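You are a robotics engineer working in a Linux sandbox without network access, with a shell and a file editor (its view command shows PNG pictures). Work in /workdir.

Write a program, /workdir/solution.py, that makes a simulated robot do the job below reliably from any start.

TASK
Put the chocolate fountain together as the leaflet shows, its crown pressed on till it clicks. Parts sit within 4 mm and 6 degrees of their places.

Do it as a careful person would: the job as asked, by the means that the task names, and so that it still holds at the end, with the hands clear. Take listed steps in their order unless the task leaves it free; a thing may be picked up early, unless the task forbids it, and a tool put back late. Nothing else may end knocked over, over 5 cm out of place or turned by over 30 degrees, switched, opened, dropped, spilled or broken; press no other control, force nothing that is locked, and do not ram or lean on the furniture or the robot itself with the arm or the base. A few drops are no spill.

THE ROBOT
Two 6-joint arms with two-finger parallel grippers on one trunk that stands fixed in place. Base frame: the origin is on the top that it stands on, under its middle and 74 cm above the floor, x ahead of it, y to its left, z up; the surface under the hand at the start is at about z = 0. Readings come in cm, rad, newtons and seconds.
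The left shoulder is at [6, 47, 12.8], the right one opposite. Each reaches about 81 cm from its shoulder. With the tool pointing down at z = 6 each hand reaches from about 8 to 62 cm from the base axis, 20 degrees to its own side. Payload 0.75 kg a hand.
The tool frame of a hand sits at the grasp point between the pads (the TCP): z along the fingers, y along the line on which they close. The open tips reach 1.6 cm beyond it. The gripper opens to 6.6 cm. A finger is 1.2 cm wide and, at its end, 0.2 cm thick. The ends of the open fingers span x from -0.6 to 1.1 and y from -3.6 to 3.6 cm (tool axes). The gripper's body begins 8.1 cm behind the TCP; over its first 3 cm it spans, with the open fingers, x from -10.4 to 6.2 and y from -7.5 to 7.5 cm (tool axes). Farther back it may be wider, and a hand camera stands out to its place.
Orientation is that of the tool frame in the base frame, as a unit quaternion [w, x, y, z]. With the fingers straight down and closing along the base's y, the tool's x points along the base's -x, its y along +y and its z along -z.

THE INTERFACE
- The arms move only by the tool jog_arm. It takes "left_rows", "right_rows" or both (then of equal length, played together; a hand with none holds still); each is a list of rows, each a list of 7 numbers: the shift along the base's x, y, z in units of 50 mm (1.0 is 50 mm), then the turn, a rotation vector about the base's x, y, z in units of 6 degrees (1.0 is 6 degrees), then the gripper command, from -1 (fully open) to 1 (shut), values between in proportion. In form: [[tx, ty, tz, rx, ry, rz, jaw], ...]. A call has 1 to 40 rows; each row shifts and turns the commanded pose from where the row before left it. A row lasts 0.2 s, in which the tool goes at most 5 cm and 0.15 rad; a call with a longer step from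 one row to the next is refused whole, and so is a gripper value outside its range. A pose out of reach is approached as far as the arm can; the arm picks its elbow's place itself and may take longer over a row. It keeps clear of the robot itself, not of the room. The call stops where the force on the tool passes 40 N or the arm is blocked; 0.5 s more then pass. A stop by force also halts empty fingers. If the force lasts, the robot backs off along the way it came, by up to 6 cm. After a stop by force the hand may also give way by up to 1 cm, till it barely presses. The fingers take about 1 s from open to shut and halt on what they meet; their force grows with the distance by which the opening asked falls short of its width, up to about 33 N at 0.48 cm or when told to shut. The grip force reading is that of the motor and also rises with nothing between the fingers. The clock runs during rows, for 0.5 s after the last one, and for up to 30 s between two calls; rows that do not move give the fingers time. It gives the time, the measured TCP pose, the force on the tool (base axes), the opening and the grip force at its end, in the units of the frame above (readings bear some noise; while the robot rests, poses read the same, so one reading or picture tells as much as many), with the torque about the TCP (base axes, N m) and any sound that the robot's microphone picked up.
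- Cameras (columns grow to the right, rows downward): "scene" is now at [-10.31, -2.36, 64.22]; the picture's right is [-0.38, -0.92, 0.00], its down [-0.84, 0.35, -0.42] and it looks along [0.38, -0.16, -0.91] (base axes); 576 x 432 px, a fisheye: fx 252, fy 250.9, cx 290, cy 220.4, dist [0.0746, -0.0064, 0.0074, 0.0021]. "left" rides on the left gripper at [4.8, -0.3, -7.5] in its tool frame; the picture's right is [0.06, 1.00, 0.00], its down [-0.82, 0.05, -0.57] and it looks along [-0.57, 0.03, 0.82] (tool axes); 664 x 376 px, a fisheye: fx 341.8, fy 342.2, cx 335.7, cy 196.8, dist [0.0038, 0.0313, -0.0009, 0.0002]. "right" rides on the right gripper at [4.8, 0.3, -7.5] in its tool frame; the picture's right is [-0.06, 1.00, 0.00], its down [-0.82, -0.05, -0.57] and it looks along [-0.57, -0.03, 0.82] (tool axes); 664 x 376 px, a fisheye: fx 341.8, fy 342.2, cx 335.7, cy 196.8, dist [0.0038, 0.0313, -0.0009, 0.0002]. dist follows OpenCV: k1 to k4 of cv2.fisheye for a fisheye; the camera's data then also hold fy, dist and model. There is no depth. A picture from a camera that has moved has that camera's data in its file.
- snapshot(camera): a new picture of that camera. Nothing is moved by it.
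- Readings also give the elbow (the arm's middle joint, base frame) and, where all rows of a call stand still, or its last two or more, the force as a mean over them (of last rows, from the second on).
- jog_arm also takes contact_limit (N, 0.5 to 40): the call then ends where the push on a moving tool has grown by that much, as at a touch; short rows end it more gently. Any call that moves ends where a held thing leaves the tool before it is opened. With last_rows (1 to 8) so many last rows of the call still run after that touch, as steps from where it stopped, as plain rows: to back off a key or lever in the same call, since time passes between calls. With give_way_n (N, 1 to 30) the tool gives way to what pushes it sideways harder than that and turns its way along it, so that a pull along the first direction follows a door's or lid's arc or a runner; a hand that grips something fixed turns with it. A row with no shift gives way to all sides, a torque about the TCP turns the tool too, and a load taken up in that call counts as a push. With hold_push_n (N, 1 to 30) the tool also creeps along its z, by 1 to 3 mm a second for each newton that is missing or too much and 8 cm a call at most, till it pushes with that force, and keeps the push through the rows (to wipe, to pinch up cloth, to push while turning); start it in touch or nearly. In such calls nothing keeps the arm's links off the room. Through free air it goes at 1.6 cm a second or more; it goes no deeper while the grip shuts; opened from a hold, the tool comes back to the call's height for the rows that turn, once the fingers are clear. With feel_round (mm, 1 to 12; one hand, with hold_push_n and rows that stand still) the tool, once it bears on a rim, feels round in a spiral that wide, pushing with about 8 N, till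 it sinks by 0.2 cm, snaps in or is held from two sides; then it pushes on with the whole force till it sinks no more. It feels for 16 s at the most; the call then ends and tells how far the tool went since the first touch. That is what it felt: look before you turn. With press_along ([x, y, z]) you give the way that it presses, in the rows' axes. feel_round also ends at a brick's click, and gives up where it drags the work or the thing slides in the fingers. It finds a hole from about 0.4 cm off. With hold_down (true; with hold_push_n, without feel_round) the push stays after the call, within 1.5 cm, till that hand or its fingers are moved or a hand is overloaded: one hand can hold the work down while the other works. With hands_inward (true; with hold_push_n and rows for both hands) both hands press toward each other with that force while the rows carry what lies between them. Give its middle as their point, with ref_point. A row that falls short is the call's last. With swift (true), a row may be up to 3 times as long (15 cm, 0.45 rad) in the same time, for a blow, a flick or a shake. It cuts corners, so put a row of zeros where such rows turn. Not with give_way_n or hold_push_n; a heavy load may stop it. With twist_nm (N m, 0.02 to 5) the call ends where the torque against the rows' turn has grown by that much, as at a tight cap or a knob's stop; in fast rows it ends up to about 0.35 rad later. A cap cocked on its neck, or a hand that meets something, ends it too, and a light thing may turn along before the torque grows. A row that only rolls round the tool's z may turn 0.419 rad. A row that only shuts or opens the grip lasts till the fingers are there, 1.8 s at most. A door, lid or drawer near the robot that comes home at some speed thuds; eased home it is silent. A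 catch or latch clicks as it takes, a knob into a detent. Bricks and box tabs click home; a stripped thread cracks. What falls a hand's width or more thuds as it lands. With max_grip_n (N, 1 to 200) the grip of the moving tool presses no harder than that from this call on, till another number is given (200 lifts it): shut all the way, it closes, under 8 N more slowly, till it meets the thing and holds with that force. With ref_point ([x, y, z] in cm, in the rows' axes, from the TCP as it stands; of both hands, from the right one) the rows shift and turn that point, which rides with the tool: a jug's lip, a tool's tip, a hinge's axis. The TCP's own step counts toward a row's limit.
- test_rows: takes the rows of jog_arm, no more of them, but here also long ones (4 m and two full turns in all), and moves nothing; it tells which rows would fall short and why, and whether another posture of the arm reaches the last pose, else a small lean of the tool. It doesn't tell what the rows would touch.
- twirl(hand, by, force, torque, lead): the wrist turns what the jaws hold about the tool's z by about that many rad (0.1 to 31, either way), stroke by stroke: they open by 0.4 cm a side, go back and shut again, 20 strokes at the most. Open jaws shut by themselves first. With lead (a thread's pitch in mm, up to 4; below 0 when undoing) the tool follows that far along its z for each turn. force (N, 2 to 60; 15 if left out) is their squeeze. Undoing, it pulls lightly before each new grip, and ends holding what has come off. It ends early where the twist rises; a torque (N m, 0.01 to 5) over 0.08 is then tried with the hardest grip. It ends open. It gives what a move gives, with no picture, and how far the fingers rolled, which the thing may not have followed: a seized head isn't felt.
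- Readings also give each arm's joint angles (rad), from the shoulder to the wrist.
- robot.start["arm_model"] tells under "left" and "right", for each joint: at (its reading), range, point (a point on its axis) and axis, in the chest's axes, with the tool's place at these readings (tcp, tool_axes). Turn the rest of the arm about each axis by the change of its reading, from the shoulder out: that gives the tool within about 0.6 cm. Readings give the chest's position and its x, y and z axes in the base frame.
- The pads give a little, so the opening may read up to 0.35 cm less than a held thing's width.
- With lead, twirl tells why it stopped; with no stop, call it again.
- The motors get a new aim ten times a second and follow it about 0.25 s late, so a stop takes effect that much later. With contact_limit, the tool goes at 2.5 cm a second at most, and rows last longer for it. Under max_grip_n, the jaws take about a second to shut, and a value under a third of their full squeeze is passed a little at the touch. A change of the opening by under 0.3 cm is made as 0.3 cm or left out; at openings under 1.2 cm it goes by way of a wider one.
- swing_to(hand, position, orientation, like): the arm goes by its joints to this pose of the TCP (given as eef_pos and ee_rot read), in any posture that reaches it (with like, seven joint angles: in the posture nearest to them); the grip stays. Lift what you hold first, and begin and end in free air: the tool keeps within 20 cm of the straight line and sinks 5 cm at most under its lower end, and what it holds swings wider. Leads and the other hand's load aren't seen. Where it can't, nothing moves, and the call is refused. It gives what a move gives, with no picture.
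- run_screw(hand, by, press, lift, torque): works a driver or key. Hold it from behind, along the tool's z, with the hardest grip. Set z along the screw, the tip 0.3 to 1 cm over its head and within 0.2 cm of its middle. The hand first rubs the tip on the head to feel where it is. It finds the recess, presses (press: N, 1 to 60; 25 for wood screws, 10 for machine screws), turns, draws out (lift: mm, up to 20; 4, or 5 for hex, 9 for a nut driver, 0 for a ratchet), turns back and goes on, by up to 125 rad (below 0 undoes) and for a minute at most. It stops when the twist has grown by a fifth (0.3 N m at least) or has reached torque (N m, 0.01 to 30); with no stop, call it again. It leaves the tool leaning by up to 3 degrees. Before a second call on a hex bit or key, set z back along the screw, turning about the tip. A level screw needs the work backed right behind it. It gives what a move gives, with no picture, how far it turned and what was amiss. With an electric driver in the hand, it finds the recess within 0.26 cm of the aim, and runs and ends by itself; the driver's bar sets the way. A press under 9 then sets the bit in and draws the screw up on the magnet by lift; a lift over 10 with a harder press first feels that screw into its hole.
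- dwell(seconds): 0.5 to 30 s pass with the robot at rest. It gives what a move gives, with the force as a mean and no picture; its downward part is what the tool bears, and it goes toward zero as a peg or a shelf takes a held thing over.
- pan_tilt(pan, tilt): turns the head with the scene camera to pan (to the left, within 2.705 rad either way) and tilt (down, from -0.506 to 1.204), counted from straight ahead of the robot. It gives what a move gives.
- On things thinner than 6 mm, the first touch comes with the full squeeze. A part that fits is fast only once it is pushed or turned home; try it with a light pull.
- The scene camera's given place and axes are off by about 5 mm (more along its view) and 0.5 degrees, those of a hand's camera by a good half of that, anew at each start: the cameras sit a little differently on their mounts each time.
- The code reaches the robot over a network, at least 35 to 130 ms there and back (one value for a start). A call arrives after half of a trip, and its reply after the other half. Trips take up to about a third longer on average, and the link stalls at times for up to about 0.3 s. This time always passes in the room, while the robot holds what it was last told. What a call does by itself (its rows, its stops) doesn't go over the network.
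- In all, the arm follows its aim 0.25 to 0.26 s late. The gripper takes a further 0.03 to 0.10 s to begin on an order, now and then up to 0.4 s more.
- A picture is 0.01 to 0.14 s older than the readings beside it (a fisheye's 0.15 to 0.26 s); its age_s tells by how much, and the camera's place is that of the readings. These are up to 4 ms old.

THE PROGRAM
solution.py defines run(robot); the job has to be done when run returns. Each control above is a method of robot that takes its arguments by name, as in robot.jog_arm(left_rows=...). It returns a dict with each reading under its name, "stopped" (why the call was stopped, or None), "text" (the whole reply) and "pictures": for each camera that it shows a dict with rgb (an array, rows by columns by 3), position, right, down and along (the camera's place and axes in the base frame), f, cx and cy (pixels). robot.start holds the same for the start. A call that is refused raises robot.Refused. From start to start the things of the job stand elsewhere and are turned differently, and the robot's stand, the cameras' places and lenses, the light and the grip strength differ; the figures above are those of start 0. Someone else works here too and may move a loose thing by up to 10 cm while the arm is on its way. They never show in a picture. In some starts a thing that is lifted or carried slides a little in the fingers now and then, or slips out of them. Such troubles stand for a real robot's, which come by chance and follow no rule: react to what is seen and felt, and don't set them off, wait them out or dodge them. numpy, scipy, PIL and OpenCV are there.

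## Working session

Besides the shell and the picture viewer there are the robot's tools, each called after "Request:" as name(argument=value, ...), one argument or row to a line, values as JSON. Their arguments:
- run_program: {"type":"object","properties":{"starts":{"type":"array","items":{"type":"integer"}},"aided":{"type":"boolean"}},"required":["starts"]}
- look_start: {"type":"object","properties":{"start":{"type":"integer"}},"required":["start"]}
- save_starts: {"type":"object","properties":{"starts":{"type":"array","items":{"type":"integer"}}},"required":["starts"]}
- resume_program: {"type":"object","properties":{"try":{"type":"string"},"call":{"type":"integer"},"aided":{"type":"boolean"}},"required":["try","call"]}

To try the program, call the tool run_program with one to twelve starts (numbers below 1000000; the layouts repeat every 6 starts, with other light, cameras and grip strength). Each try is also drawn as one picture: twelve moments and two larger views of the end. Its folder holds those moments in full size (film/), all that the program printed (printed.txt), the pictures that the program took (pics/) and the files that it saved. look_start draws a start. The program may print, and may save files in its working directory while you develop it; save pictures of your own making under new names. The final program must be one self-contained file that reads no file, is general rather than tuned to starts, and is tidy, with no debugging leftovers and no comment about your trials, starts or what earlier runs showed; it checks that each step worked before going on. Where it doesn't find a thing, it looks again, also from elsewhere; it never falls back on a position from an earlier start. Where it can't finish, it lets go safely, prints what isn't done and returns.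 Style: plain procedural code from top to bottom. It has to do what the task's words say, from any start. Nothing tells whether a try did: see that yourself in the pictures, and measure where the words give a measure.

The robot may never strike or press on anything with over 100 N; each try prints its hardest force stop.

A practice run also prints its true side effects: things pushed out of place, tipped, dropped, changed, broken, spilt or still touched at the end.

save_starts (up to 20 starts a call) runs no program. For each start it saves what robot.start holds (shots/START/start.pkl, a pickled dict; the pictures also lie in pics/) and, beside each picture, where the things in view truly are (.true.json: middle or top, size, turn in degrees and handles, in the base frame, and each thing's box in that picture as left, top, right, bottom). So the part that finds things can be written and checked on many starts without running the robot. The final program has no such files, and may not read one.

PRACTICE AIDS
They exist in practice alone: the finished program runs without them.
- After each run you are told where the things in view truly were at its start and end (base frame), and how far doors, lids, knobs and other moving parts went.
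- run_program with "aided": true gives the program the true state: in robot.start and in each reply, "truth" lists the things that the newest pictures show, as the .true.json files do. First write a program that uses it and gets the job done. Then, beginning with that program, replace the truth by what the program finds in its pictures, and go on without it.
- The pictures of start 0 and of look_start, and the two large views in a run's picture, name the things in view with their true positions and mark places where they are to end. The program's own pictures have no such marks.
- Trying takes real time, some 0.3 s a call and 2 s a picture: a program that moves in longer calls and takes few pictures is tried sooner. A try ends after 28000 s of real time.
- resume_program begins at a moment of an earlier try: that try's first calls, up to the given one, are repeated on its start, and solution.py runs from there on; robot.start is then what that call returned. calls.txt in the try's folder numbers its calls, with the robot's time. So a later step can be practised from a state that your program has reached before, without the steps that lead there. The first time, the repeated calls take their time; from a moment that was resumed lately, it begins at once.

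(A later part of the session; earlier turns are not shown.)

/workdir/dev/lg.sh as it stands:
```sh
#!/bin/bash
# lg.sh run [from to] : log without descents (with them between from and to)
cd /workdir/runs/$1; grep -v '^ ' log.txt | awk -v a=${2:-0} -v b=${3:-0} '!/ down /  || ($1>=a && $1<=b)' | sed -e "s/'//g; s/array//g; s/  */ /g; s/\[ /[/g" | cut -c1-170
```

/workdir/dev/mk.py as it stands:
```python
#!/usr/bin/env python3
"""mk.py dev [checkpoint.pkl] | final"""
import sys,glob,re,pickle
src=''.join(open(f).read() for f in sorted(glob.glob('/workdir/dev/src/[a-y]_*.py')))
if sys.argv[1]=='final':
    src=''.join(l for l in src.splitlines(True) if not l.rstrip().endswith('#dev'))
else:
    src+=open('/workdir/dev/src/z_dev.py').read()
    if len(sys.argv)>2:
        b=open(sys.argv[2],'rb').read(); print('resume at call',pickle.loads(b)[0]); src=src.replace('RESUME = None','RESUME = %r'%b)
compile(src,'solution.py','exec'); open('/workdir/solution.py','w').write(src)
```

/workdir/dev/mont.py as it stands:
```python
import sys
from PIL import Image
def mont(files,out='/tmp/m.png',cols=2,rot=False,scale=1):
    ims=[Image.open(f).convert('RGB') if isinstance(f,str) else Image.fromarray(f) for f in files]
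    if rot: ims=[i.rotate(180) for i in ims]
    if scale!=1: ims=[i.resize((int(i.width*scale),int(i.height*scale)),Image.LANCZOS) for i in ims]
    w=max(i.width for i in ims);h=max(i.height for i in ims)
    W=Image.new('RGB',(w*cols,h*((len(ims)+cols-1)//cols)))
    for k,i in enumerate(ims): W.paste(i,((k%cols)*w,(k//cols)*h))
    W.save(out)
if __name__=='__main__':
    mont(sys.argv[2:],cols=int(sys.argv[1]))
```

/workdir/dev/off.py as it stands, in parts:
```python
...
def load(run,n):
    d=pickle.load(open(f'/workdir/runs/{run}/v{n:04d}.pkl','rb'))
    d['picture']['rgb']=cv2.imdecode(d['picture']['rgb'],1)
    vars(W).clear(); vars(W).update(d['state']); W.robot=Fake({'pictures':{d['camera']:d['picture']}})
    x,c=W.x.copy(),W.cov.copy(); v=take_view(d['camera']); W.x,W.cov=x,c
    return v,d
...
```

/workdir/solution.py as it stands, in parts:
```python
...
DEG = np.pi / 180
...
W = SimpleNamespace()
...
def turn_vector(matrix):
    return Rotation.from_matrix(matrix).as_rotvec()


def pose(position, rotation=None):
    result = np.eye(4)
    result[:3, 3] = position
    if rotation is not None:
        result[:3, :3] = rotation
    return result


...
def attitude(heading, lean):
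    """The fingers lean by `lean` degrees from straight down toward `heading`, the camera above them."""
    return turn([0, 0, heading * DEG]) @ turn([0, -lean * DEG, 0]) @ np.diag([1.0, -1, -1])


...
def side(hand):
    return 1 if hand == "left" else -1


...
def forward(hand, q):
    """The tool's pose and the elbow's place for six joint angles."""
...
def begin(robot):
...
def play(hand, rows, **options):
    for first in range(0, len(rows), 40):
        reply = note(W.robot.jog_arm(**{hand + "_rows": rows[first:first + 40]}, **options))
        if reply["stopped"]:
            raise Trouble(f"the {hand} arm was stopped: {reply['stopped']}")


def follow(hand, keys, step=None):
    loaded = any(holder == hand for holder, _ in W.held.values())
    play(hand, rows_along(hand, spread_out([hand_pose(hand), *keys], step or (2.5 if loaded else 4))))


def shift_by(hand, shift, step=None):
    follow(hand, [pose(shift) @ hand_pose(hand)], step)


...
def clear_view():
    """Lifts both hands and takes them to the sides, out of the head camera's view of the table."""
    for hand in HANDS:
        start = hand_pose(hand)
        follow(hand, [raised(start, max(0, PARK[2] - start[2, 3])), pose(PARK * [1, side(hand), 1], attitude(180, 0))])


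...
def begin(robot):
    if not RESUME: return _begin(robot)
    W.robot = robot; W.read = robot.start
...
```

```bash
cd /workdir/dev; ./lg.sh 016_start1 | sed -n '/===== basin/,$p' | cut -c1-150
```

```text
38 ===== basin t=46
39 go left [7.07 25.05 9.39] heading 200 lean 35 room 3.6 slack 0.32 keys 2 top 20 way room 5.9
41 look left [basin] basin d=[-0.11 -0.13 -0. ] tilt 0.2/0 
47 look left [basin] basin d=[-0.1 -0.14 -0.01] tilt 0.2/0 
53 gripped 5.51 23.9 (([-0.05, 0.03, 0.02]), ([-0., 0., -0.]))
55 look left [basin] basin d=[-0.06 -0.13 -0.06] tilt 1.3/1 
56 go left [16.72 3.82 15.48] heading 248 lean 34 room 2.7 slack 0.17 keys 4 top 15 way room 3.6
61 look left [basin, base] basin d=[-0.14 -0.14 -0.18] tilt 0.5/1 base d=[-0.14 -0.19 0. ] tilt 0.1/0 
71 lowered 7.07
74 look left [basin] basin d=[-0.12 -0.19 -0.2 ] tilt 0.5/0 
74 placed 6.8 [0.04 0. 6.8 ] 0.49
74 ===== column t=85
75 go left [31.2 14.32 22.39] heading 208 lean 58 room 2.1 slack 0.26 keys 4 top 22 way room 4.1
77 look left [colum, basin, large, crown] colum d=[-0.11 -0.06 0.01] tilt 0.2/0 
82 look left [colum, basin, large, crown] colum d=[-0.08 -0.01 0. ] tilt 0.2/0 
88 gripped 3.13 24.2 (([-0.02, -0.05, 0.17]), ([-0., -0., -0.]))
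90 look left [colum, basin, large, crown] colum d=[-0.18 -0.06 -0.16] tilt 1.8/2 
91 go left [16.73 4.08 28.48] heading 248 lean 58 room 8.4 slack 0.31 keys 4 top 32 way room 2.8
99 look left [colum, basin, base, large, mediu, small, crown] colum d=[-0.13 -0.07 -0.13] tilt 0.9/0 basin d=[-0.13 -0.15 -0.12] tilt 0.2/0 
115 caught 2.35
120 look left [colum, basin, base, large, mediu, small, crown] colum d=[0.11 0.28 -0.09] tilt 0.8/4 basin d=[-0.1 -0.1 -0.12] tilt 0.2/0 
134 caught 2.55
136 look left [colum, base, large, mediu, crown] colum d=[0.29 0.61 -0.03] tilt 2.5/4 basin d=[-0.1 -0.09 -0.12] tilt 0.2/0 MISSING [basin]
159 caught 2.66
160 TROUBLE the column doesnt go in
162 go left [16.72 3.87 28.59] heading 248 lean 56 room 8.7 slack 0.29 keys 2 top 29 way room 3.0
171 look left [colum, basin, base, large, mediu, small, crown] colum d=[0.13 0.97 0.12] tilt 2.2/9 basin d=[-0.11 -0.11 -0.11] tilt 0.3/0 
187 caught 2.82
189 look left [colum, basin, base, mediu, crown] colum d=[0.25 1.27 0.23] tilt 3.1/6 basin d=[-0.12 -0.08 -0.1 ] tilt 0.4/0 
201 caught 2.87
205 look left [colum, basin, large, mediu, crown] colum d=[0.42 1.7 0.14] tilt 0.4/12 basin d=[-0.1 -0.08 -0.1 ] tilt 0.5/0 
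223 caught 2.69
224 TROUBLE the column doesnt go in
226 go left [16.63 3.56 28.27] heading 240 lean 53 room 8.9 slack 0.30 keys 2 top 28 way room 2.9
233 look left [colum, basin, base, large, mediu, crown] colum d=[1.04 2.08 0.2 ] tilt 1.3/16 basin d=[-0.1 -0.1 -0.09] tilt 0.5/0 
245 caught 2.83
247 look left [colum, basin, base, large, mediu, crown] colum d=[1.33 2.36 0.15] tilt 3.7/17 basin d=[-0.13 -0.08 -0.09] tilt 0.6/0 
267 lowered 0.62
270 look left [colum, base, basin, large, mediu, crown] colum d=[1.33 2.52 -0.75] tilt 0.8/22 
270 placed -0.1 [-0.19 0.54 6.83] 0.77
270 ===== auger t=284
271 go left [31.14 25.75 25.74] heading 232 lean 55 room 6.5 slack 0.37 keys 2 top 28 way room 3.5
273 look left [auger, base, basin, crown] auger d=[-0.09 -0.15 0. ] tilt 0.4/0 
280 look left [auger, basin] auger d=[-0.06 -0.04 0. ] tilt 0.4/0 
286 gripped 0.86 23.9 (([-0.01, -0.13, 0.21]), ([0., -0., -0.]))
288 look left [auger, basin] auger d=[0.02 -0.02 0.11] tilt 1.5/1 
289 go left [16.3 4.57 44.59] heading 240 lean 54 room 6.5 slack 0.33 keys 2 top 45 way room 1.2
295 look left [auger, base, basin, large, mediu, small, crown] auger d=[-0.17 0.03 0.08] tilt 0.9/1 colum d=[1.32 2.54 -0.75] tilt 0.8/22 MISSING [col
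296 look left [auger, basin, large, mediu, small, crown] auger d=[-0.18 0.02 0.08] tilt 0.8/1 colum d=[1.32 2.54 -0.75] tilt 0.8/22 MISSING [column]
297 look left [auger, basin, large, mediu, small, crown] auger d=[-0.19 0.01 0.06] tilt 0.8/1 colum d=[1.32 2.54 -0.75] tilt 0.8/22 MISSING [column]
297 TROUBLE the column is not where it should be
299 go left [16.31 4.6 44.67] heading 240 lean 54 room 6.5 slack 0.32 keys 2 top 45 way room 2.9
304 look left [auger, basin, large, mediu, small, crown] auger d=[-0.16 -0.03 0.11] tilt 0.2/1 colum d=[1.32 2.54 -0.75] tilt 0.8/22 MISSING [column]
305 look left [auger, basin, large, mediu, small, crown] auger d=[-0.14 -0.03 0.12] tilt 0.2/1 colum d=[1.32 2.54 -0.75] tilt 0.8/22 MISSING [column]
306 look left [auger, base, basin, large, mediu, small, crown] auger d=[-0.14 -0.02 0.11] tilt 0.3/1 colum d=[1.32 2.54 -0.75] tilt 0.7/22 MISSING [co
306 TROUBLE the column is not where it should be
308 go left [16.3 4.59 44.65] heading 240 lean 55 room 6.5 slack 0.32 keys 2 top 45 way room 2.7
312 look left [auger, basin, large, mediu, small, crown] auger d=[-0.31 -0.33 0.21] tilt 4.9/1 colum d=[1.32 2.54 -0.75] tilt 0.7/22 MISSING [column]
313 look left [auger, basin, large, small, crown] auger d=[-0.32 -0.25 0.32] tilt 4.9/1 colum d=[1.32 2.54 -0.75] tilt 0.8/22 MISSING [column]
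314 look left [auger, base, basin, large, small, crown] auger d=[-0.34 -0.2 0.38] tilt 4.9/1 colum d=[1.32 2.54 -0.75] tilt 0.7/22 MISSING [column]
314 TROUBLE the column is not where it should be
315 Traceback (most recent call last):
<run_path>.Trouble: the auger could not be fitted

315 end t=327
```

```bash
cd /workdir/dev; ./lg.sh 016_start1 99 115 | awk '$1>=99 && $1<=115'; cd ../runs/016_start1;  python3 -c "
import sys; sys.path.insert(0,'/workdir/dev')
from mont import mont
from PIL import Image
import numpy as np
mont([np.array(Image.open(f))[100:720,400:960] for f in ['v0090.jpg','v0099.jpg','v0120.jpg']],cols=3)"
```

```text
99 look left [colum, basin, base, large, mediu, small, crown] colum d=[-0.13 -0.07 -0.13] tilt 0.9/0 basin d=[-0.13 -0.15 -0.12] tilt 0.2/0 
99 down [-0.23 -0.17 -1.07] [0.12 0.91 0.09] owed 0.00 F [0.2, 0.2, 0.6]
100 down [0.03 -0.13 -0.25] [-0.18 0.18 0.12] owed 0.00 F [-0.1, -0.4, 0.6]
101 down [-0.04 -0.1 -0.02] [-0.32 0.01 -0.04] owed 0.00 F [-0.3, 0.4, 0.4]
102 down [-0.07 -0.07 0.02] [-0.31 0. -0.04] owed 0.00 F [0.3, 0.8, 0.5]
103 down [-0.13 -0.04 0.07] [-0.38 0.01 -0.21] owed 0.00 F [0.0, 1.2, 1.0]
104 down [-0.15 -0.03 0.09] [-0.38 0.01 -0.21] owed 0.01 F [0.3, 0.2, -0.9]
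105 down [-0.18 -0.04 0.18] [-0.4 0.05 -0.5 ] owed 0.00 F [0.9, 0.0, -0.2]
106 down [0.02 0.04 0.31] [-0.33 -0.04 -0.45] owed 0.00 F [1.4, -1.6, -0.5]
106 down [0.01 0.05 -1.09] [-0.33 -0.04 -0.45] owed 0.00 F [1.4, -1.6, -0.5]
107 down [0.16 0.08 -0.88] [0.01 0.04 0.05] owed 0.20 F [-0.2, -1.5, 0.7]
108 down [0.24 0.11 -0.72] [0.27 0.14 0.37] owed 0.43 F [0.3, -0.6, 1.9]
109 down [0.32 0.26 -0.71] [0.82 -0.03 0.54] owed 0.83 F [-0.4, 0.1, 5.3]
110 down [0.35 0.31 -0.73] [1.06 -0.5 0.49] owed 1.14 F [-3.2, 0.8, 4.8]
111 down [0.23 0.38 -0.71] [1.15 -0.45 0.09] owed 1.43 F [-3.4, -0.4, 7.4]
112 down [0.17 0.24 -0.73] [0.82 -0.34 -0.06] owed 1.75 F [-2.6, -0.8, 9.4]
113 down [0.1 0.1 -0.72] [0.66 -0.2 -0.21] owed 2.04 F [-2.4, 0.0, 10.5]
114 down [0.11 0.08 -0.72] [0.57 -0.26 -0.17] owed 2.34 F [-3.8, 1.8, 11.6]
115 caught 2.35
```

View /tmp/m.png

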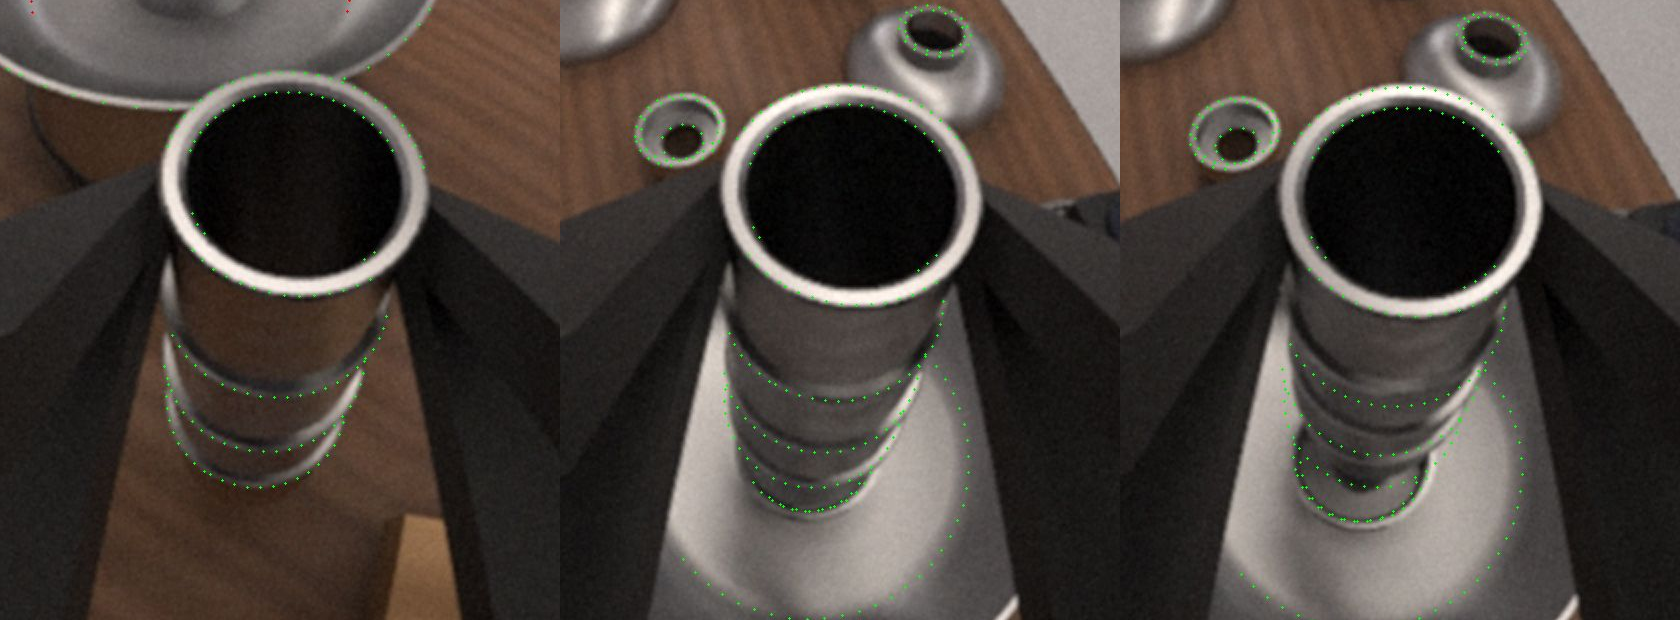

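```bash
cd /workdir/dev; cat > x3.py <<'EOF'

def _run(robot):
    begin(robot); clear_view(); out=[]
    for hand,p,h,lean in (('left',[17,3,28],248,58),('left',[17,3,43],240,55),('left',[6,25,14],205,35),('right',[17,2,24],115,50)):
        if hand=='right': follow('left',[pose([20,30,33],attitude(200,20)),pose([24,50,33],attitude(180,0))])
        follow(hand,[pose([17,25*side(hand),33],attitude(180+30*side(hand),30)),pose([*p[:2],33 if p[2]<33 else p[2]],attitude(h,lean)),pose(p,attitude(h,lean))])
        q=W.joints[hand].copy(); Q=[]; amp=np.array([.12,.14,.14,.2,.2,.2])*DEG*[1,1,-1,1,1,1]
        for s in [1]*9+[-1]*14+[1]*14+[-3]*4+[6]*2:
            a,b=forward(hand,q)[0],forward(hand,q+s*amp)[0]; q=q+s*amp
            play(hand,[[*((b[:3,3]-a[:3,3])/5).tolist(),*(turn_vector(b[:3,:3]@a[:3,:3].T)/(6*DEG)).tolist(),-1.0]]*1+[[0,0,0,0,0,0,-1.0]])
            Q.append((q.copy(),W.joints[hand].copy(),W.read[hand+'_contact_force'],W.read[hand+'_torque'],W.read[hand+'_joint angles']))
        out.append(Q); shift_by(hand,[0,0,max(0,33-p[2])])
    pickle.dump(out,open('q.pkl','wb'))
EOF
./mk.py dev; cat x3.py >> ../solution.py
```

```text
(no output)
```

Request:
run_program(
  starts=[0,1],
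  aided=true,
)

```text
start 0: the program ran to its end; ended at 205 s after 182 calls; force stops 0; side effects: none; picture: runs/017_start0/film.png
truly, at the start (base frame, cm): fountain base middle [18.3, 1.1, 4.7], turned -94.0 degrees; fountain basin middle [4.6, 24.9, 1.7], turned -102.0 degrees; fountain column middle [35.3, 12.1, 8.3], turned -75.0 degrees; auger middle [32.6, 29.9, 9.8], turned -91.0 degrees; large tier middle [24.4, -31.0, 2.3], turned -91.0 degrees; medium tier middle [10.0, -16.1, 2.1], turned -85.0 degrees; small tier middle [7.8, -32.5, 1.9], turned -119.0 degrees; fountain crown middle [23.1, -18.0, 1.4], turned -88.0 degrees; leaflet middle [45.3, -17.4, 13.3], turned -96.0 degrees; auger holder middle [32.6, 29.9, 1.4], turned -92.0 degrees
truly, at the end (base frame, cm): fountain base middle [18.3, 1.1, 4.7], turned -94.0 degrees; fountain basin middle [4.6, 24.9, 1.7], turned -102.0 degrees; fountain column middle [35.3, 12.1, 8.3], turned -75.0 degrees; auger middle [32.6, 29.9, 9.8], turned -91.0 degrees; large tier middle [24.4, -31.0, 2.3], turned -91.0 degrees; medium tier middle [10.0, -16.1, 2.1], turned -85.0 degrees; small tier middle [7.8, -32.5, 1.9], turned -119.0 degrees; fountain crown middle [23.1, -18.0, 1.4], turned -88.0 degrees; auger holder middle [32.6, 29.9, 1.4], turned -92.0 degrees; leaflet middle [45.3, -17.4, 13.3], turned -96.0 degrees

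start 1: the program ran to its end; ended at 196 s after 182 calls; force stops 0; side effects: none; picture: runs/017_start1/film.png
truly, at the start (base frame, cm): fountain base middle [16.6, 3.5, 4.7], turned -78.0 degrees; fountain basin middle [6.6, 25.0, 1.7], turned -89.0 degrees; fountain column middle [30.8, 14.2, 8.3], turned -115.0 degrees; auger middle [32.2, 25.7, 9.8], turned -73.0 degrees; large tier middle [20.6, -33.8, 2.3], turned -75.0 degrees; medium tier middle [0.4, -18.4, 2.1], turned -94.0 degrees; small tier middle [1.9, -31.4, 1.9], turned -95.0 degrees; fountain crown middle [17.1, -17.0, 1.4], turned -57.0 degrees; leaflet middle [50.5, -18.6, 13.3], turned -105.0 degrees; auger holder middle [32.2, 25.7, 1.4], turned -73.0 degrees
truly, at the end (base frame, cm): fountain base middle [16.6, 3.5, 4.7], turned -78.0 degrees; fountain basin middle [6.6, 25.0, 1.7], turned -89.0 degrees; fountain column middle [30.8, 14.2, 8.3], turned -115.0 degrees; auger middle [32.2, 25.7, 9.8], turned -73.0 degrees; large tier middle [20.6, -33.8, 2.3], turned -75.0 degrees; medium tier middle [0.4, -18.4, 2.1], turned -94.0 degrees; small tier middle [1.9, -31.4, 1.9], turned -95.0 degrees; fountain crown middle [17.1, -17.0, 1.4], turned -57.0 degrees; auger holder middle [32.2, 25.7, 1.4], turned -73.0 degrees
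```

```bash
cd /workdir/dev; cat > t7.py <<'EOF'
import pickle,numpy as np,cv2
np.set_printoptions(precision=2,suppress=True,linewidth=200)
im=np.full((4*260,6*280,3),255,np.uint8)
for st,col in ((0,(255,0,0)),(1,(0,0,255))):
    for i,Q in enumerate(pickle.load(open(f'../runs/017_start{st}/q.pkl','rb'))):
        c=np.degrees([q[0] for q in Q]); r=np.degrees([q[1] for q in Q])
        for j in range(6):
            x=c[:,j]-c[:,j].mean(); y=r[:,j]-r[:,j].mean(); s=110 if j<3 else 80
            P=np.c_[j*280+140+s*x,i*260+130-s*y].astype(np.int32); cv2.polylines(im,[P],False,col,1,cv2.LINE_AA)
            for p in P: cv2.circle(im,tuple(p.tolist()),2,col,-1)
        e=c-r; print(st,i,'width',np.abs(e[32:37].mean(0)-e[18:23].mean(0)),'sd',e[32:37].std(0))
cv2.imwrite('/tmp/m.png',im)
EOF
python3 t7.py
```

```text
0 0 width [0.28 1.08 0.88 0.35 0.25 0.33] sd [0.04 0.08 0.08 0.16 0.15 0.18]
0 1 width [0.38 0.83 0.25 0.43 0.05 0.64] sd [0.1  0.12 0.17 0.14 0.2  0.08]
0 2 width [0.49 0.73 0.75 0.23 0.01 0.92] sd [0.12 0.1  0.06 0.07 0.13 0.11]
0 3 width [0.67 1.18 0.74 0.23 0.24 0.35] sd [0.08 0.08 0.15 0.19 0.15 0.2 ]
1 0 width [0.71 1.09 0.91 0.44 0.17 0.44] sd [0.06 0.09 0.12 0.17 0.11 0.08]
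1 1 width [0.41 0.78 0.47 0.6  0.13 0.27] sd [0.08 0.16 0.28 0.16 0.22 0.1 ]
1 2 width [0.57 0.72 0.87 0.25 0.18 0.54] sd [0.09 0.04 0.05 0.1  0.06 0.13]
1 3 width [0.73 1.11 0.6  0.29 0.24 0.66] sd [0.08 0.12 0.12 0.16 0.17 0.17]
```

View /tmp/m.png

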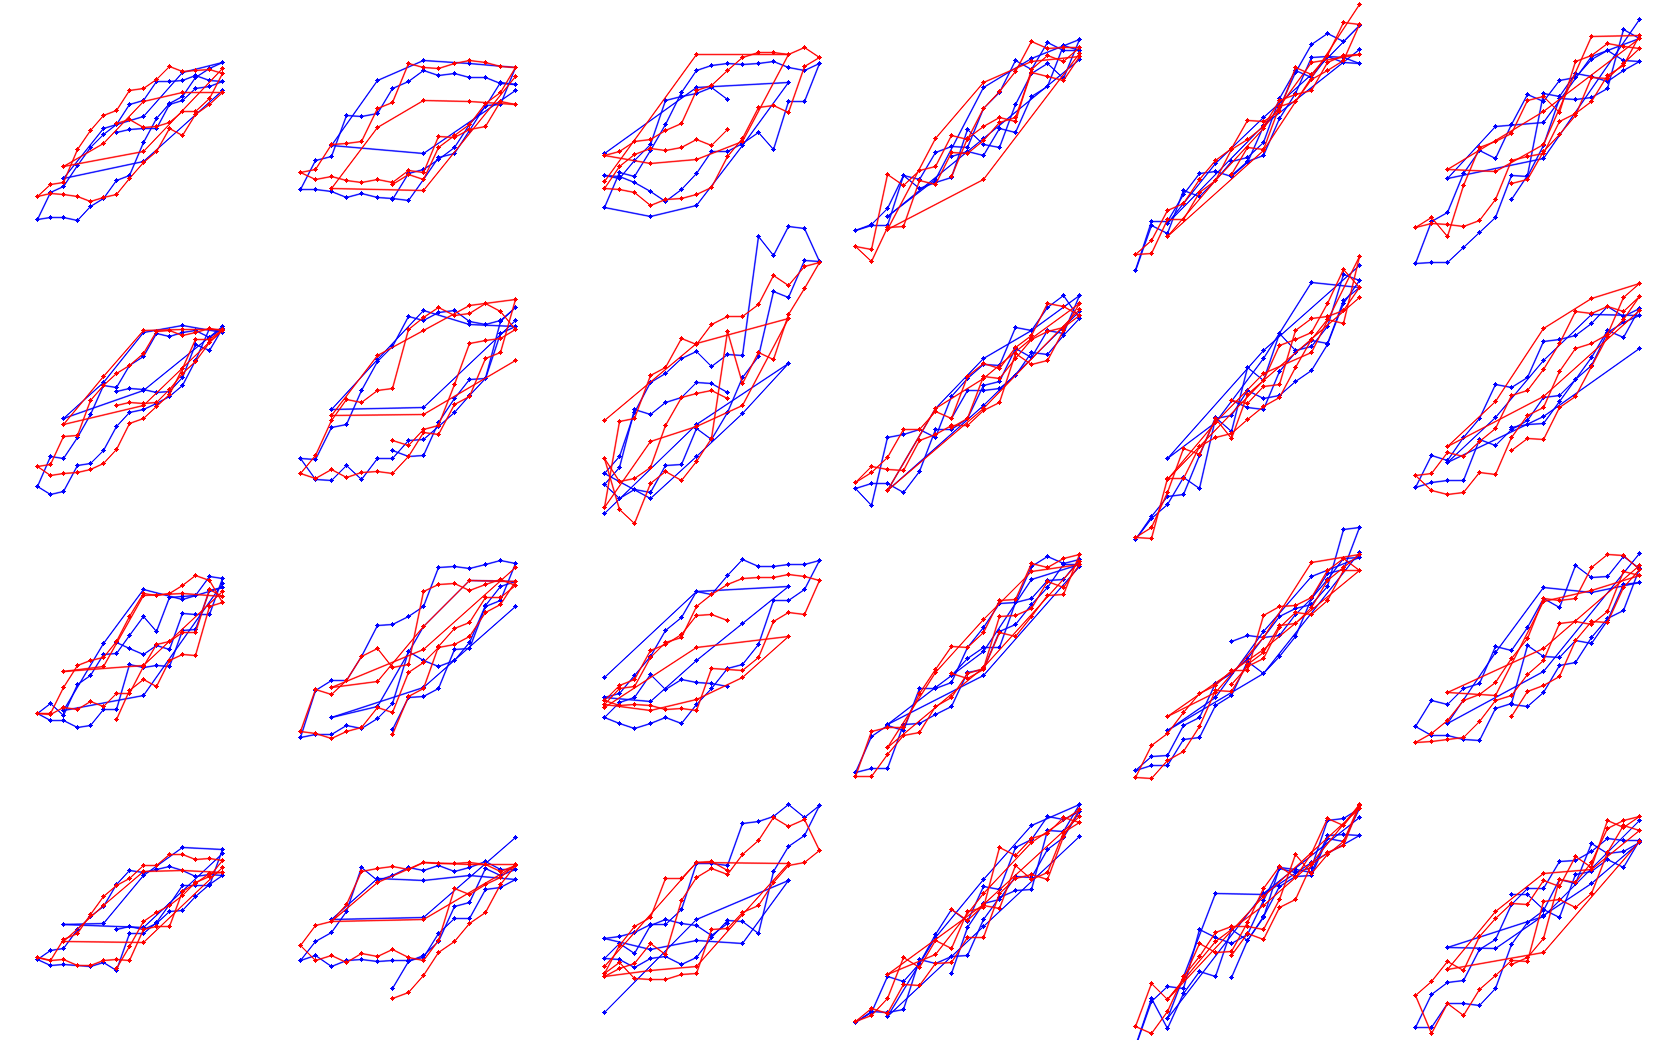

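```bash
cd /workdir/dev; wc -l src/*; cat src/a_head.py
```

```text
  263 src/a_head.py
  226 src/b_see.py
  205 src/c_move.py
  163 src/d_find.py
  202 src/e_job.py
   63 src/z_dev.py
 1122 total
"""Puts the chocolate fountain together: basin, column, auger, large, medium and small tier, crown.

The parts are round, so their rims are fitted to the edges in the pictures. One Kalman filter holds
the poses of the parts together with the errors of the joints and of the cameras' mounts. All moves
are planned in true coordinates and turned into the motors' coordinates with that filter.
Lengths are in cm, poses are 4 x 4 matrices, and a part's origin is the middle of its underside.
"""
import contextlib
import itertools
import time
from collections import namedtuple
from types import SimpleNamespace

import cv2
import numpy as np
from scipy.linalg import block_diag
from scipy.ndimage import map_coordinates
from scipy.spatial.transform import Rotation

DEG = np.pi / 180
HANDS = ("left", "right")
Step = namedtuple("Step", "hand grip width leans onto clear gates seat")

# solid: rings (bottom, top, inner radius, outer radius) that make up the part.
# rims: circles (radius, height, +1 if brighter inside and -1 if darker, 1 if it always shows well).
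SHAPES = {
    "base": dict(
        solid=[(0, 0.8, 0, 7.9), (0.8, 4, 0, 7.2), (4, 7, 0, 6.6), (7, 9.4, 0.75, 1.2)],
        rims=[(6.6, 7, 1, 1), (1.2, 9.4, -1, 0), (1.2, 7, -1, 0), (0.75, 9.4, -1, 0), (0.55, 9.2, 1, 0)]),
    "basin": dict(
        solid=[(0, 0.4, 1.24, 6.5), (0.4, 2.3, 2.5, 2.8), (0.4, 2, 6.8, 8.2), (2, 3.4, 8.4, 9.6)],
        rims=[(9.62, 3.4, 1, 1), (1.24, 0.4, -1, 1), (2.54, 2.4, -1, 0), (2.39, 0.4, 1, 0)]),
    "column": dict(
        solid=[(0, 6.1, 1.3, 2.35), (6.1, 9.9, 1.3, 2.1), (9.9, 13.3, 1.3, 1.85), (13.3, 16.5, 1.28, 1.58), (16.5, 16.65, 1.3, 1.55)],
        rims=[(1.57, 16.6, 1, 1), (1.31, 16.5, -1, 1), (1.84, 13.3, 1, 0), (2.08, 9.9, 1, 0), (2.34, 6.1, 1, 0)]),
    "auger": dict(
        solid=[(0, 3.2, 0, 0.45), (3.2, 14.8, 0, 1.2), (14.8, 18.4, 0, 0.45)],
        rims=[(0.45, 18.4, 1, 1), (0.45, 0, 1, 1)]),
    "large tier": dict(
        solid=[(0, 1.5, 5.5, 7), (1.5, 3, 2.6, 5.5), (3, 4.6, 2.13, 2.5)],
        rims=[(2.12, 4.6, -1, 1), (2.49, 4.6, 1, 0)]),
    "medium tier": dict(
        solid=[(0, 1.3, 4.4, 5.6), (1.3, 2.6, 2.3, 4.5), (2.6, 4.2, 1.87, 2.25)],
        rims=[(1.88, 4.2, -1, 1), (2.26, 4.2, 1, 0)]),
    "small tier": dict(
        solid=[(0, 1.1, 3.3, 4.3), (1.1, 2.2, 2.1, 3.5), (2.2, 3.8, 1.62, 2)],
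        rims=[(1.62, 3.8, -1, 1), (2.01, 3.8, 1, 0)]),
    "crown": dict(
        solid=[(0, 1.1, 1.6, 2), (1.1, 1.4, 1.27, 2.3), (1.4, 2.7, 2.3, 2.6)],
        rims=[(2.6, 2.73, 1, 1), (1.275, 1.43, -1, 1), (2.27, 2.73, -1, 0)]),
}
SEARCH_ORDER = ("base", "basin", "large tier", "medium tier", "small tier", "column", "crown", "auger")
LEAST_SCORE = {"column": 0.45, "crown": 0.45, "basin": 0.5, "auger": 0.75}

# In the leaflet's order. grip: height on the part at which it is taken, width: its width there,
# leans: how the hand may lean, best first. The rest are heights of the part's origin over that of the
# part it goes onto: clear: above everything, gates: where it enters a close fit, seat: home.
STEPS = {
    "basin": Step("left", 2.05, 5.6, (35, 25), "base", clear=11.5, gates=[9.4], seat=7),
    "column": Step("left", 15.3, 3.16, (58, 50, 66), "basin", clear=4.7, gates=[2.4], seat=0.4),
    "auger": Step("left", 18, 0.9, (55, 47, 63), "column", clear=18.4, gates=[13.4], seat=-0.4),
    "large tier": Step("right", 4.45, 5, (55, 51), "column", clear=19.5, gates=[13.7, 7.3], seat=3.25),
    "medium tier": Step("right", 4.15, 4.5, (47, 53, 40), "column", clear=19.5, gates=[14, 11], seat=7.35),
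    "small tier": Step("right", 3.65, 4, (45, 50, 38), "column", clear=19.5, gates=[14.5], seat=11.2),
    "crown": Step("right", 2.1, 5.2, (35, 42, 27), "column", clear=19, gates=[16.6], seat=15.5),
}
HOLDER = (0, 2.8, 0, 5.3)
AUGER_FOOT = 0.6
LEAFLET = (42, 19.3, 26.5)

# Outline of a finger as its hand's camera sees it, in the tool frame; y counts from its inner face.
FINGER = np.array([[-2.255, 0.488, -4.678], [-0.13, -0.079, 1.478], [0.796, 0.003, 1.696], [1.763, 2.008, -3.057]])
FULL_OPENING = 6.6
# Balls (x, y, z, radius) that cover a finger and the rest of the gripper, in the tool frame.
FINGER_BALLS = [(0.3, 0, 1, 0.6), (0, 0.6, -2, 1.6), (0, 1.2, -5, 2.8)]
HAND_BALLS = [(0, y, -8.8, 2.3) for y in (-6, -3, 0, 3, 6)] + [(0, 0, z, 3.4) for z in (-12, -16, -20)] + [
    (-8.7, -1, -11.8, 2.5), (-8.7, 1, -11.8, 2.5), (-6, 0, -12.8, 2.2), (5, -1, -8.6, 1.2), (5, 1, -8.6, 1.2)]
# The mast's foot and pole and the arms' feet, as bodies (see below).
ROBOT_BODIES = np.array([(0, 0, 0, 10, 0, 4.5, 0), (6, 47, 0, 14, 0, 5, 0), (6, -47, 0, 14, 0, 5, 0)]
                        + [((10 - z) / 5, 0, z, z + 10, 0, 2.8, 0) for z in range(10, 60, 10)])
GRIP_POINT = np.array([0.25, 0, 0.6])
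PARK = np.array([24, 50, 33])
# The first joint counts toward the robot's middle.
JOINT_LOW = np.array([-1.2, -1.7, 0.45, -2.9, 0.25, -3.0])
JOINT_HIGH = np.array([1.3, 1.17, 2.95, 2.9, 2.15, 3.0])
JOINT_PLAY = np.array([0.2, 0.12, 0.12, 0.15, 0.15, 0.15]) * DEG


class Trouble(Exception):
    """A step that did not work."""


W = SimpleNamespace()


# ---------------------------------------------------------------- geometry

def turn(vector):
    return cv2.Rodrigues(np.asarray(vector, float))[0]


def turn_vector(matrix):
    return Rotation.from_matrix(matrix).as_rotvec()


def pose(position, rotation=None):
    result = np.eye(4)
    result[:3, 3] = position
    if rotation is not None:
        result[:3, :3] = rotation
    return result


def place(frame, points):
    return np.asarray(points, float) @ frame[:3, :3].T + frame[:3, 3]


def raised(frame, by):
    return pose([0, 0, by]) @ frame


def length(vectors):
    return np.linalg.norm(vectors, axis=-1)


def attitude(heading, lean):
    """The fingers lean by `lean` degrees from straight down toward `heading`, the camera above them."""
    return turn([0, 0, heading * DEG]) @ turn([0, -lean * DEG, 0]) @ np.diag([1.0, -1, -1])


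def heading_of(frame):
    return np.arctan2(frame[0, 1], -frame[1, 1]) / DEG % 360


def side(hand):
    return 1 if hand == "left" else -1


def shoulder(hand):
    return np.array([6, 47 * side(hand), 12.8])


def forward(hand, q):
    """The tool's pose and the elbow's place for six joint angles."""
    upper = turn([0, 0, q[0]]) @ turn([0, q[1], 0])
    fore = upper @ turn([0, q[2], 0])
    tool = fore @ turn([0, 0, q[3]]) @ turn([0, q[4], 0]) @ turn([0, 0, q[5]])
    elbow = shoulder(hand) + upper @ [6, 0, 30]
    return pose(elbow + 30 * fore[:, 2] + 20 * tool[:, 2], tool), elbow


def inverse(hand, tool):
    """Joint angles, elbow up, for a pose of the tool; beyond its reach the arm is stretched."""
    wrist = tool[:3, 3] - 20 * tool[:3, 2] - shoulder(hand)
    reach, upper, crook = length(wrist), np.hypot(6, 30), np.arctan2(6, 30)
    q0 = np.arctan2(wrist[1], wrist[0])
    q1 = (np.arctan2(length(wrist[:2]), wrist[2]) - crook
          - np.arccos(np.clip((upper ** 2 + reach ** 2 - 900) / (2 * upper * reach), -1, 1)))
    q2 = np.pi + crook - np.arccos(np.clip((upper ** 2 + 900 - reach ** 2) / (60 * upper), -1, 1))
    rest = (turn([0, 0, q0]) @ turn([0, q1 + q2, 0])).T @ tool[:3, :3]
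    return np.array([q0, q1, q2, np.arctan2(rest[1, 2], rest[0, 2]),
                     np.arccos(np.clip(rest[2, 2], -1, 1)), np.arctan2(rest[2, 1], -rest[2, 0])])


# ---------------------------------------------------------------- the filter's state

def read_pose(hand):
    w, x, y, z = W.read[hand + "_ee_rot"]
    return pose(W.read[hand + "_eef_pos"], Rotation.from_quat([x, y, z, w]).as_matrix())


def given_pose(picture):
    u, _, vt = np.linalg.svd(np.array([picture["right"], picture["down"], picture["along"]], float).T)
    return pose(picture["position"], u @ vt)


def note(reply):
    W.read = reply
    W.joints = {hand: inverse(hand, read_pose(hand)) for hand in HANDS}
    return reply


def begin(robot):
    W.robot = robot
    note(robot.start)
    spreads = {"scene": [0.6 * DEG] * 3 + [0.6] * 3}
    for hand in HANDS:
        spreads[hand] = [0.3 * DEG] * 3 + [0.3] * 3
        spreads[hand, "offset"] = np.array([2.5, 1.5, 1.5, 4, 3, 3]) * DEG
        spreads[hand, "play"] = JOINT_PLAY
    for name in SHAPES:
        spreads[name] = np.ones(5)
    ends = np.cumsum([len(spread) for spread in spreads.values()])
    W.at = {key: np.arange(end - len(spreads[key]), end) for key, end in zip(spreads, ends)}
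    W.x = np.zeros(ends[-1])
    W.cov = np.diag(np.concatenate(list(spreads.values())) ** 2)
    W.mount = {hand: np.linalg.inv(read_pose(hand)) @ given_pose(robot.start["pictures"][hand]) for hand in HANDS}
    W.seen_joints = dict(W.joints)
    W.jaw = {hand: -1.0 for hand in HANDS}
    W.known, W.built, W.held, W.furniture = set(), [], {}, {}


def joint_error(hand, x):
    return x[W.at[hand, "offset"]] + x[W.at[hand, "play"]]


def hand_pose(hand, x=None):
    return forward(hand, W.joints[hand] + joint_error(hand, W.x if x is None else x))[0]


def camera_pose(view, x):
    error = x[W.at[view.camera]]
    nominal = given_pose(view.picture) if view.camera == "scene" else hand_pose(view.camera, x) @ W.mount[view.camera]
    return nominal @ pose(error[3:], turn(error[:3]))


def part_pose(name, x=None):
    state = (W.x if x is None else x)[W.at[name]]
    own = pose(state[:3], turn([state[3], state[4], 0]))
    if name in W.held:
        hand, frame = W.held[name]
        return hand_pose(hand, x) @ frame @ own
    return own


def spot(name):
    return part_pose(name)[:3, 3]


def footprint(name):
    return max(ring[3] for ring in SHAPES[name]["solid"])


def tilt_of(name):
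    return np.arccos(min(1, part_pose(name)[2, 2])) / DEG


def set_part(name, position, across, up, tilt, axis=(0, 0, 1)):
    """Starts a part's estimate anew, with these spreads (cm, cm, degrees)."""
    at = W.at[name]
    W.x[at] = [*position, -np.arcsin(axis[1]), np.arcsin(axis[0])]
    W.cov[at, :] = W.cov[:, at] = 0
    W.cov[at, at] = np.array([across, across, up, tilt * DEG, tilt * DEG]) ** 2
    W.known.add(name)


def loosen(name, across, up, tilt):
    at = W.at[name]
    W.cov[at, at] += np.array([across, across, up, tilt * DEG, tilt * DEG]) ** 2


def age_play():
    """The play in the joints is known the less, the farther they have moved since the last picture."""
    for hand in HANDS:
        keep = 0.95 * np.exp(-np.abs(W.joints[hand] - W.seen_joints[hand]).sum() / 0.6)
        at = W.at[hand, "play"]
        W.x[at] *= keep
        W.cov[at, :] *= keep
        W.cov[:, at] *= keep
        W.cov[at, at] += (1 - keep ** 2) * JOINT_PLAY ** 2
    W.seen_joints = dict(W.joints)
```

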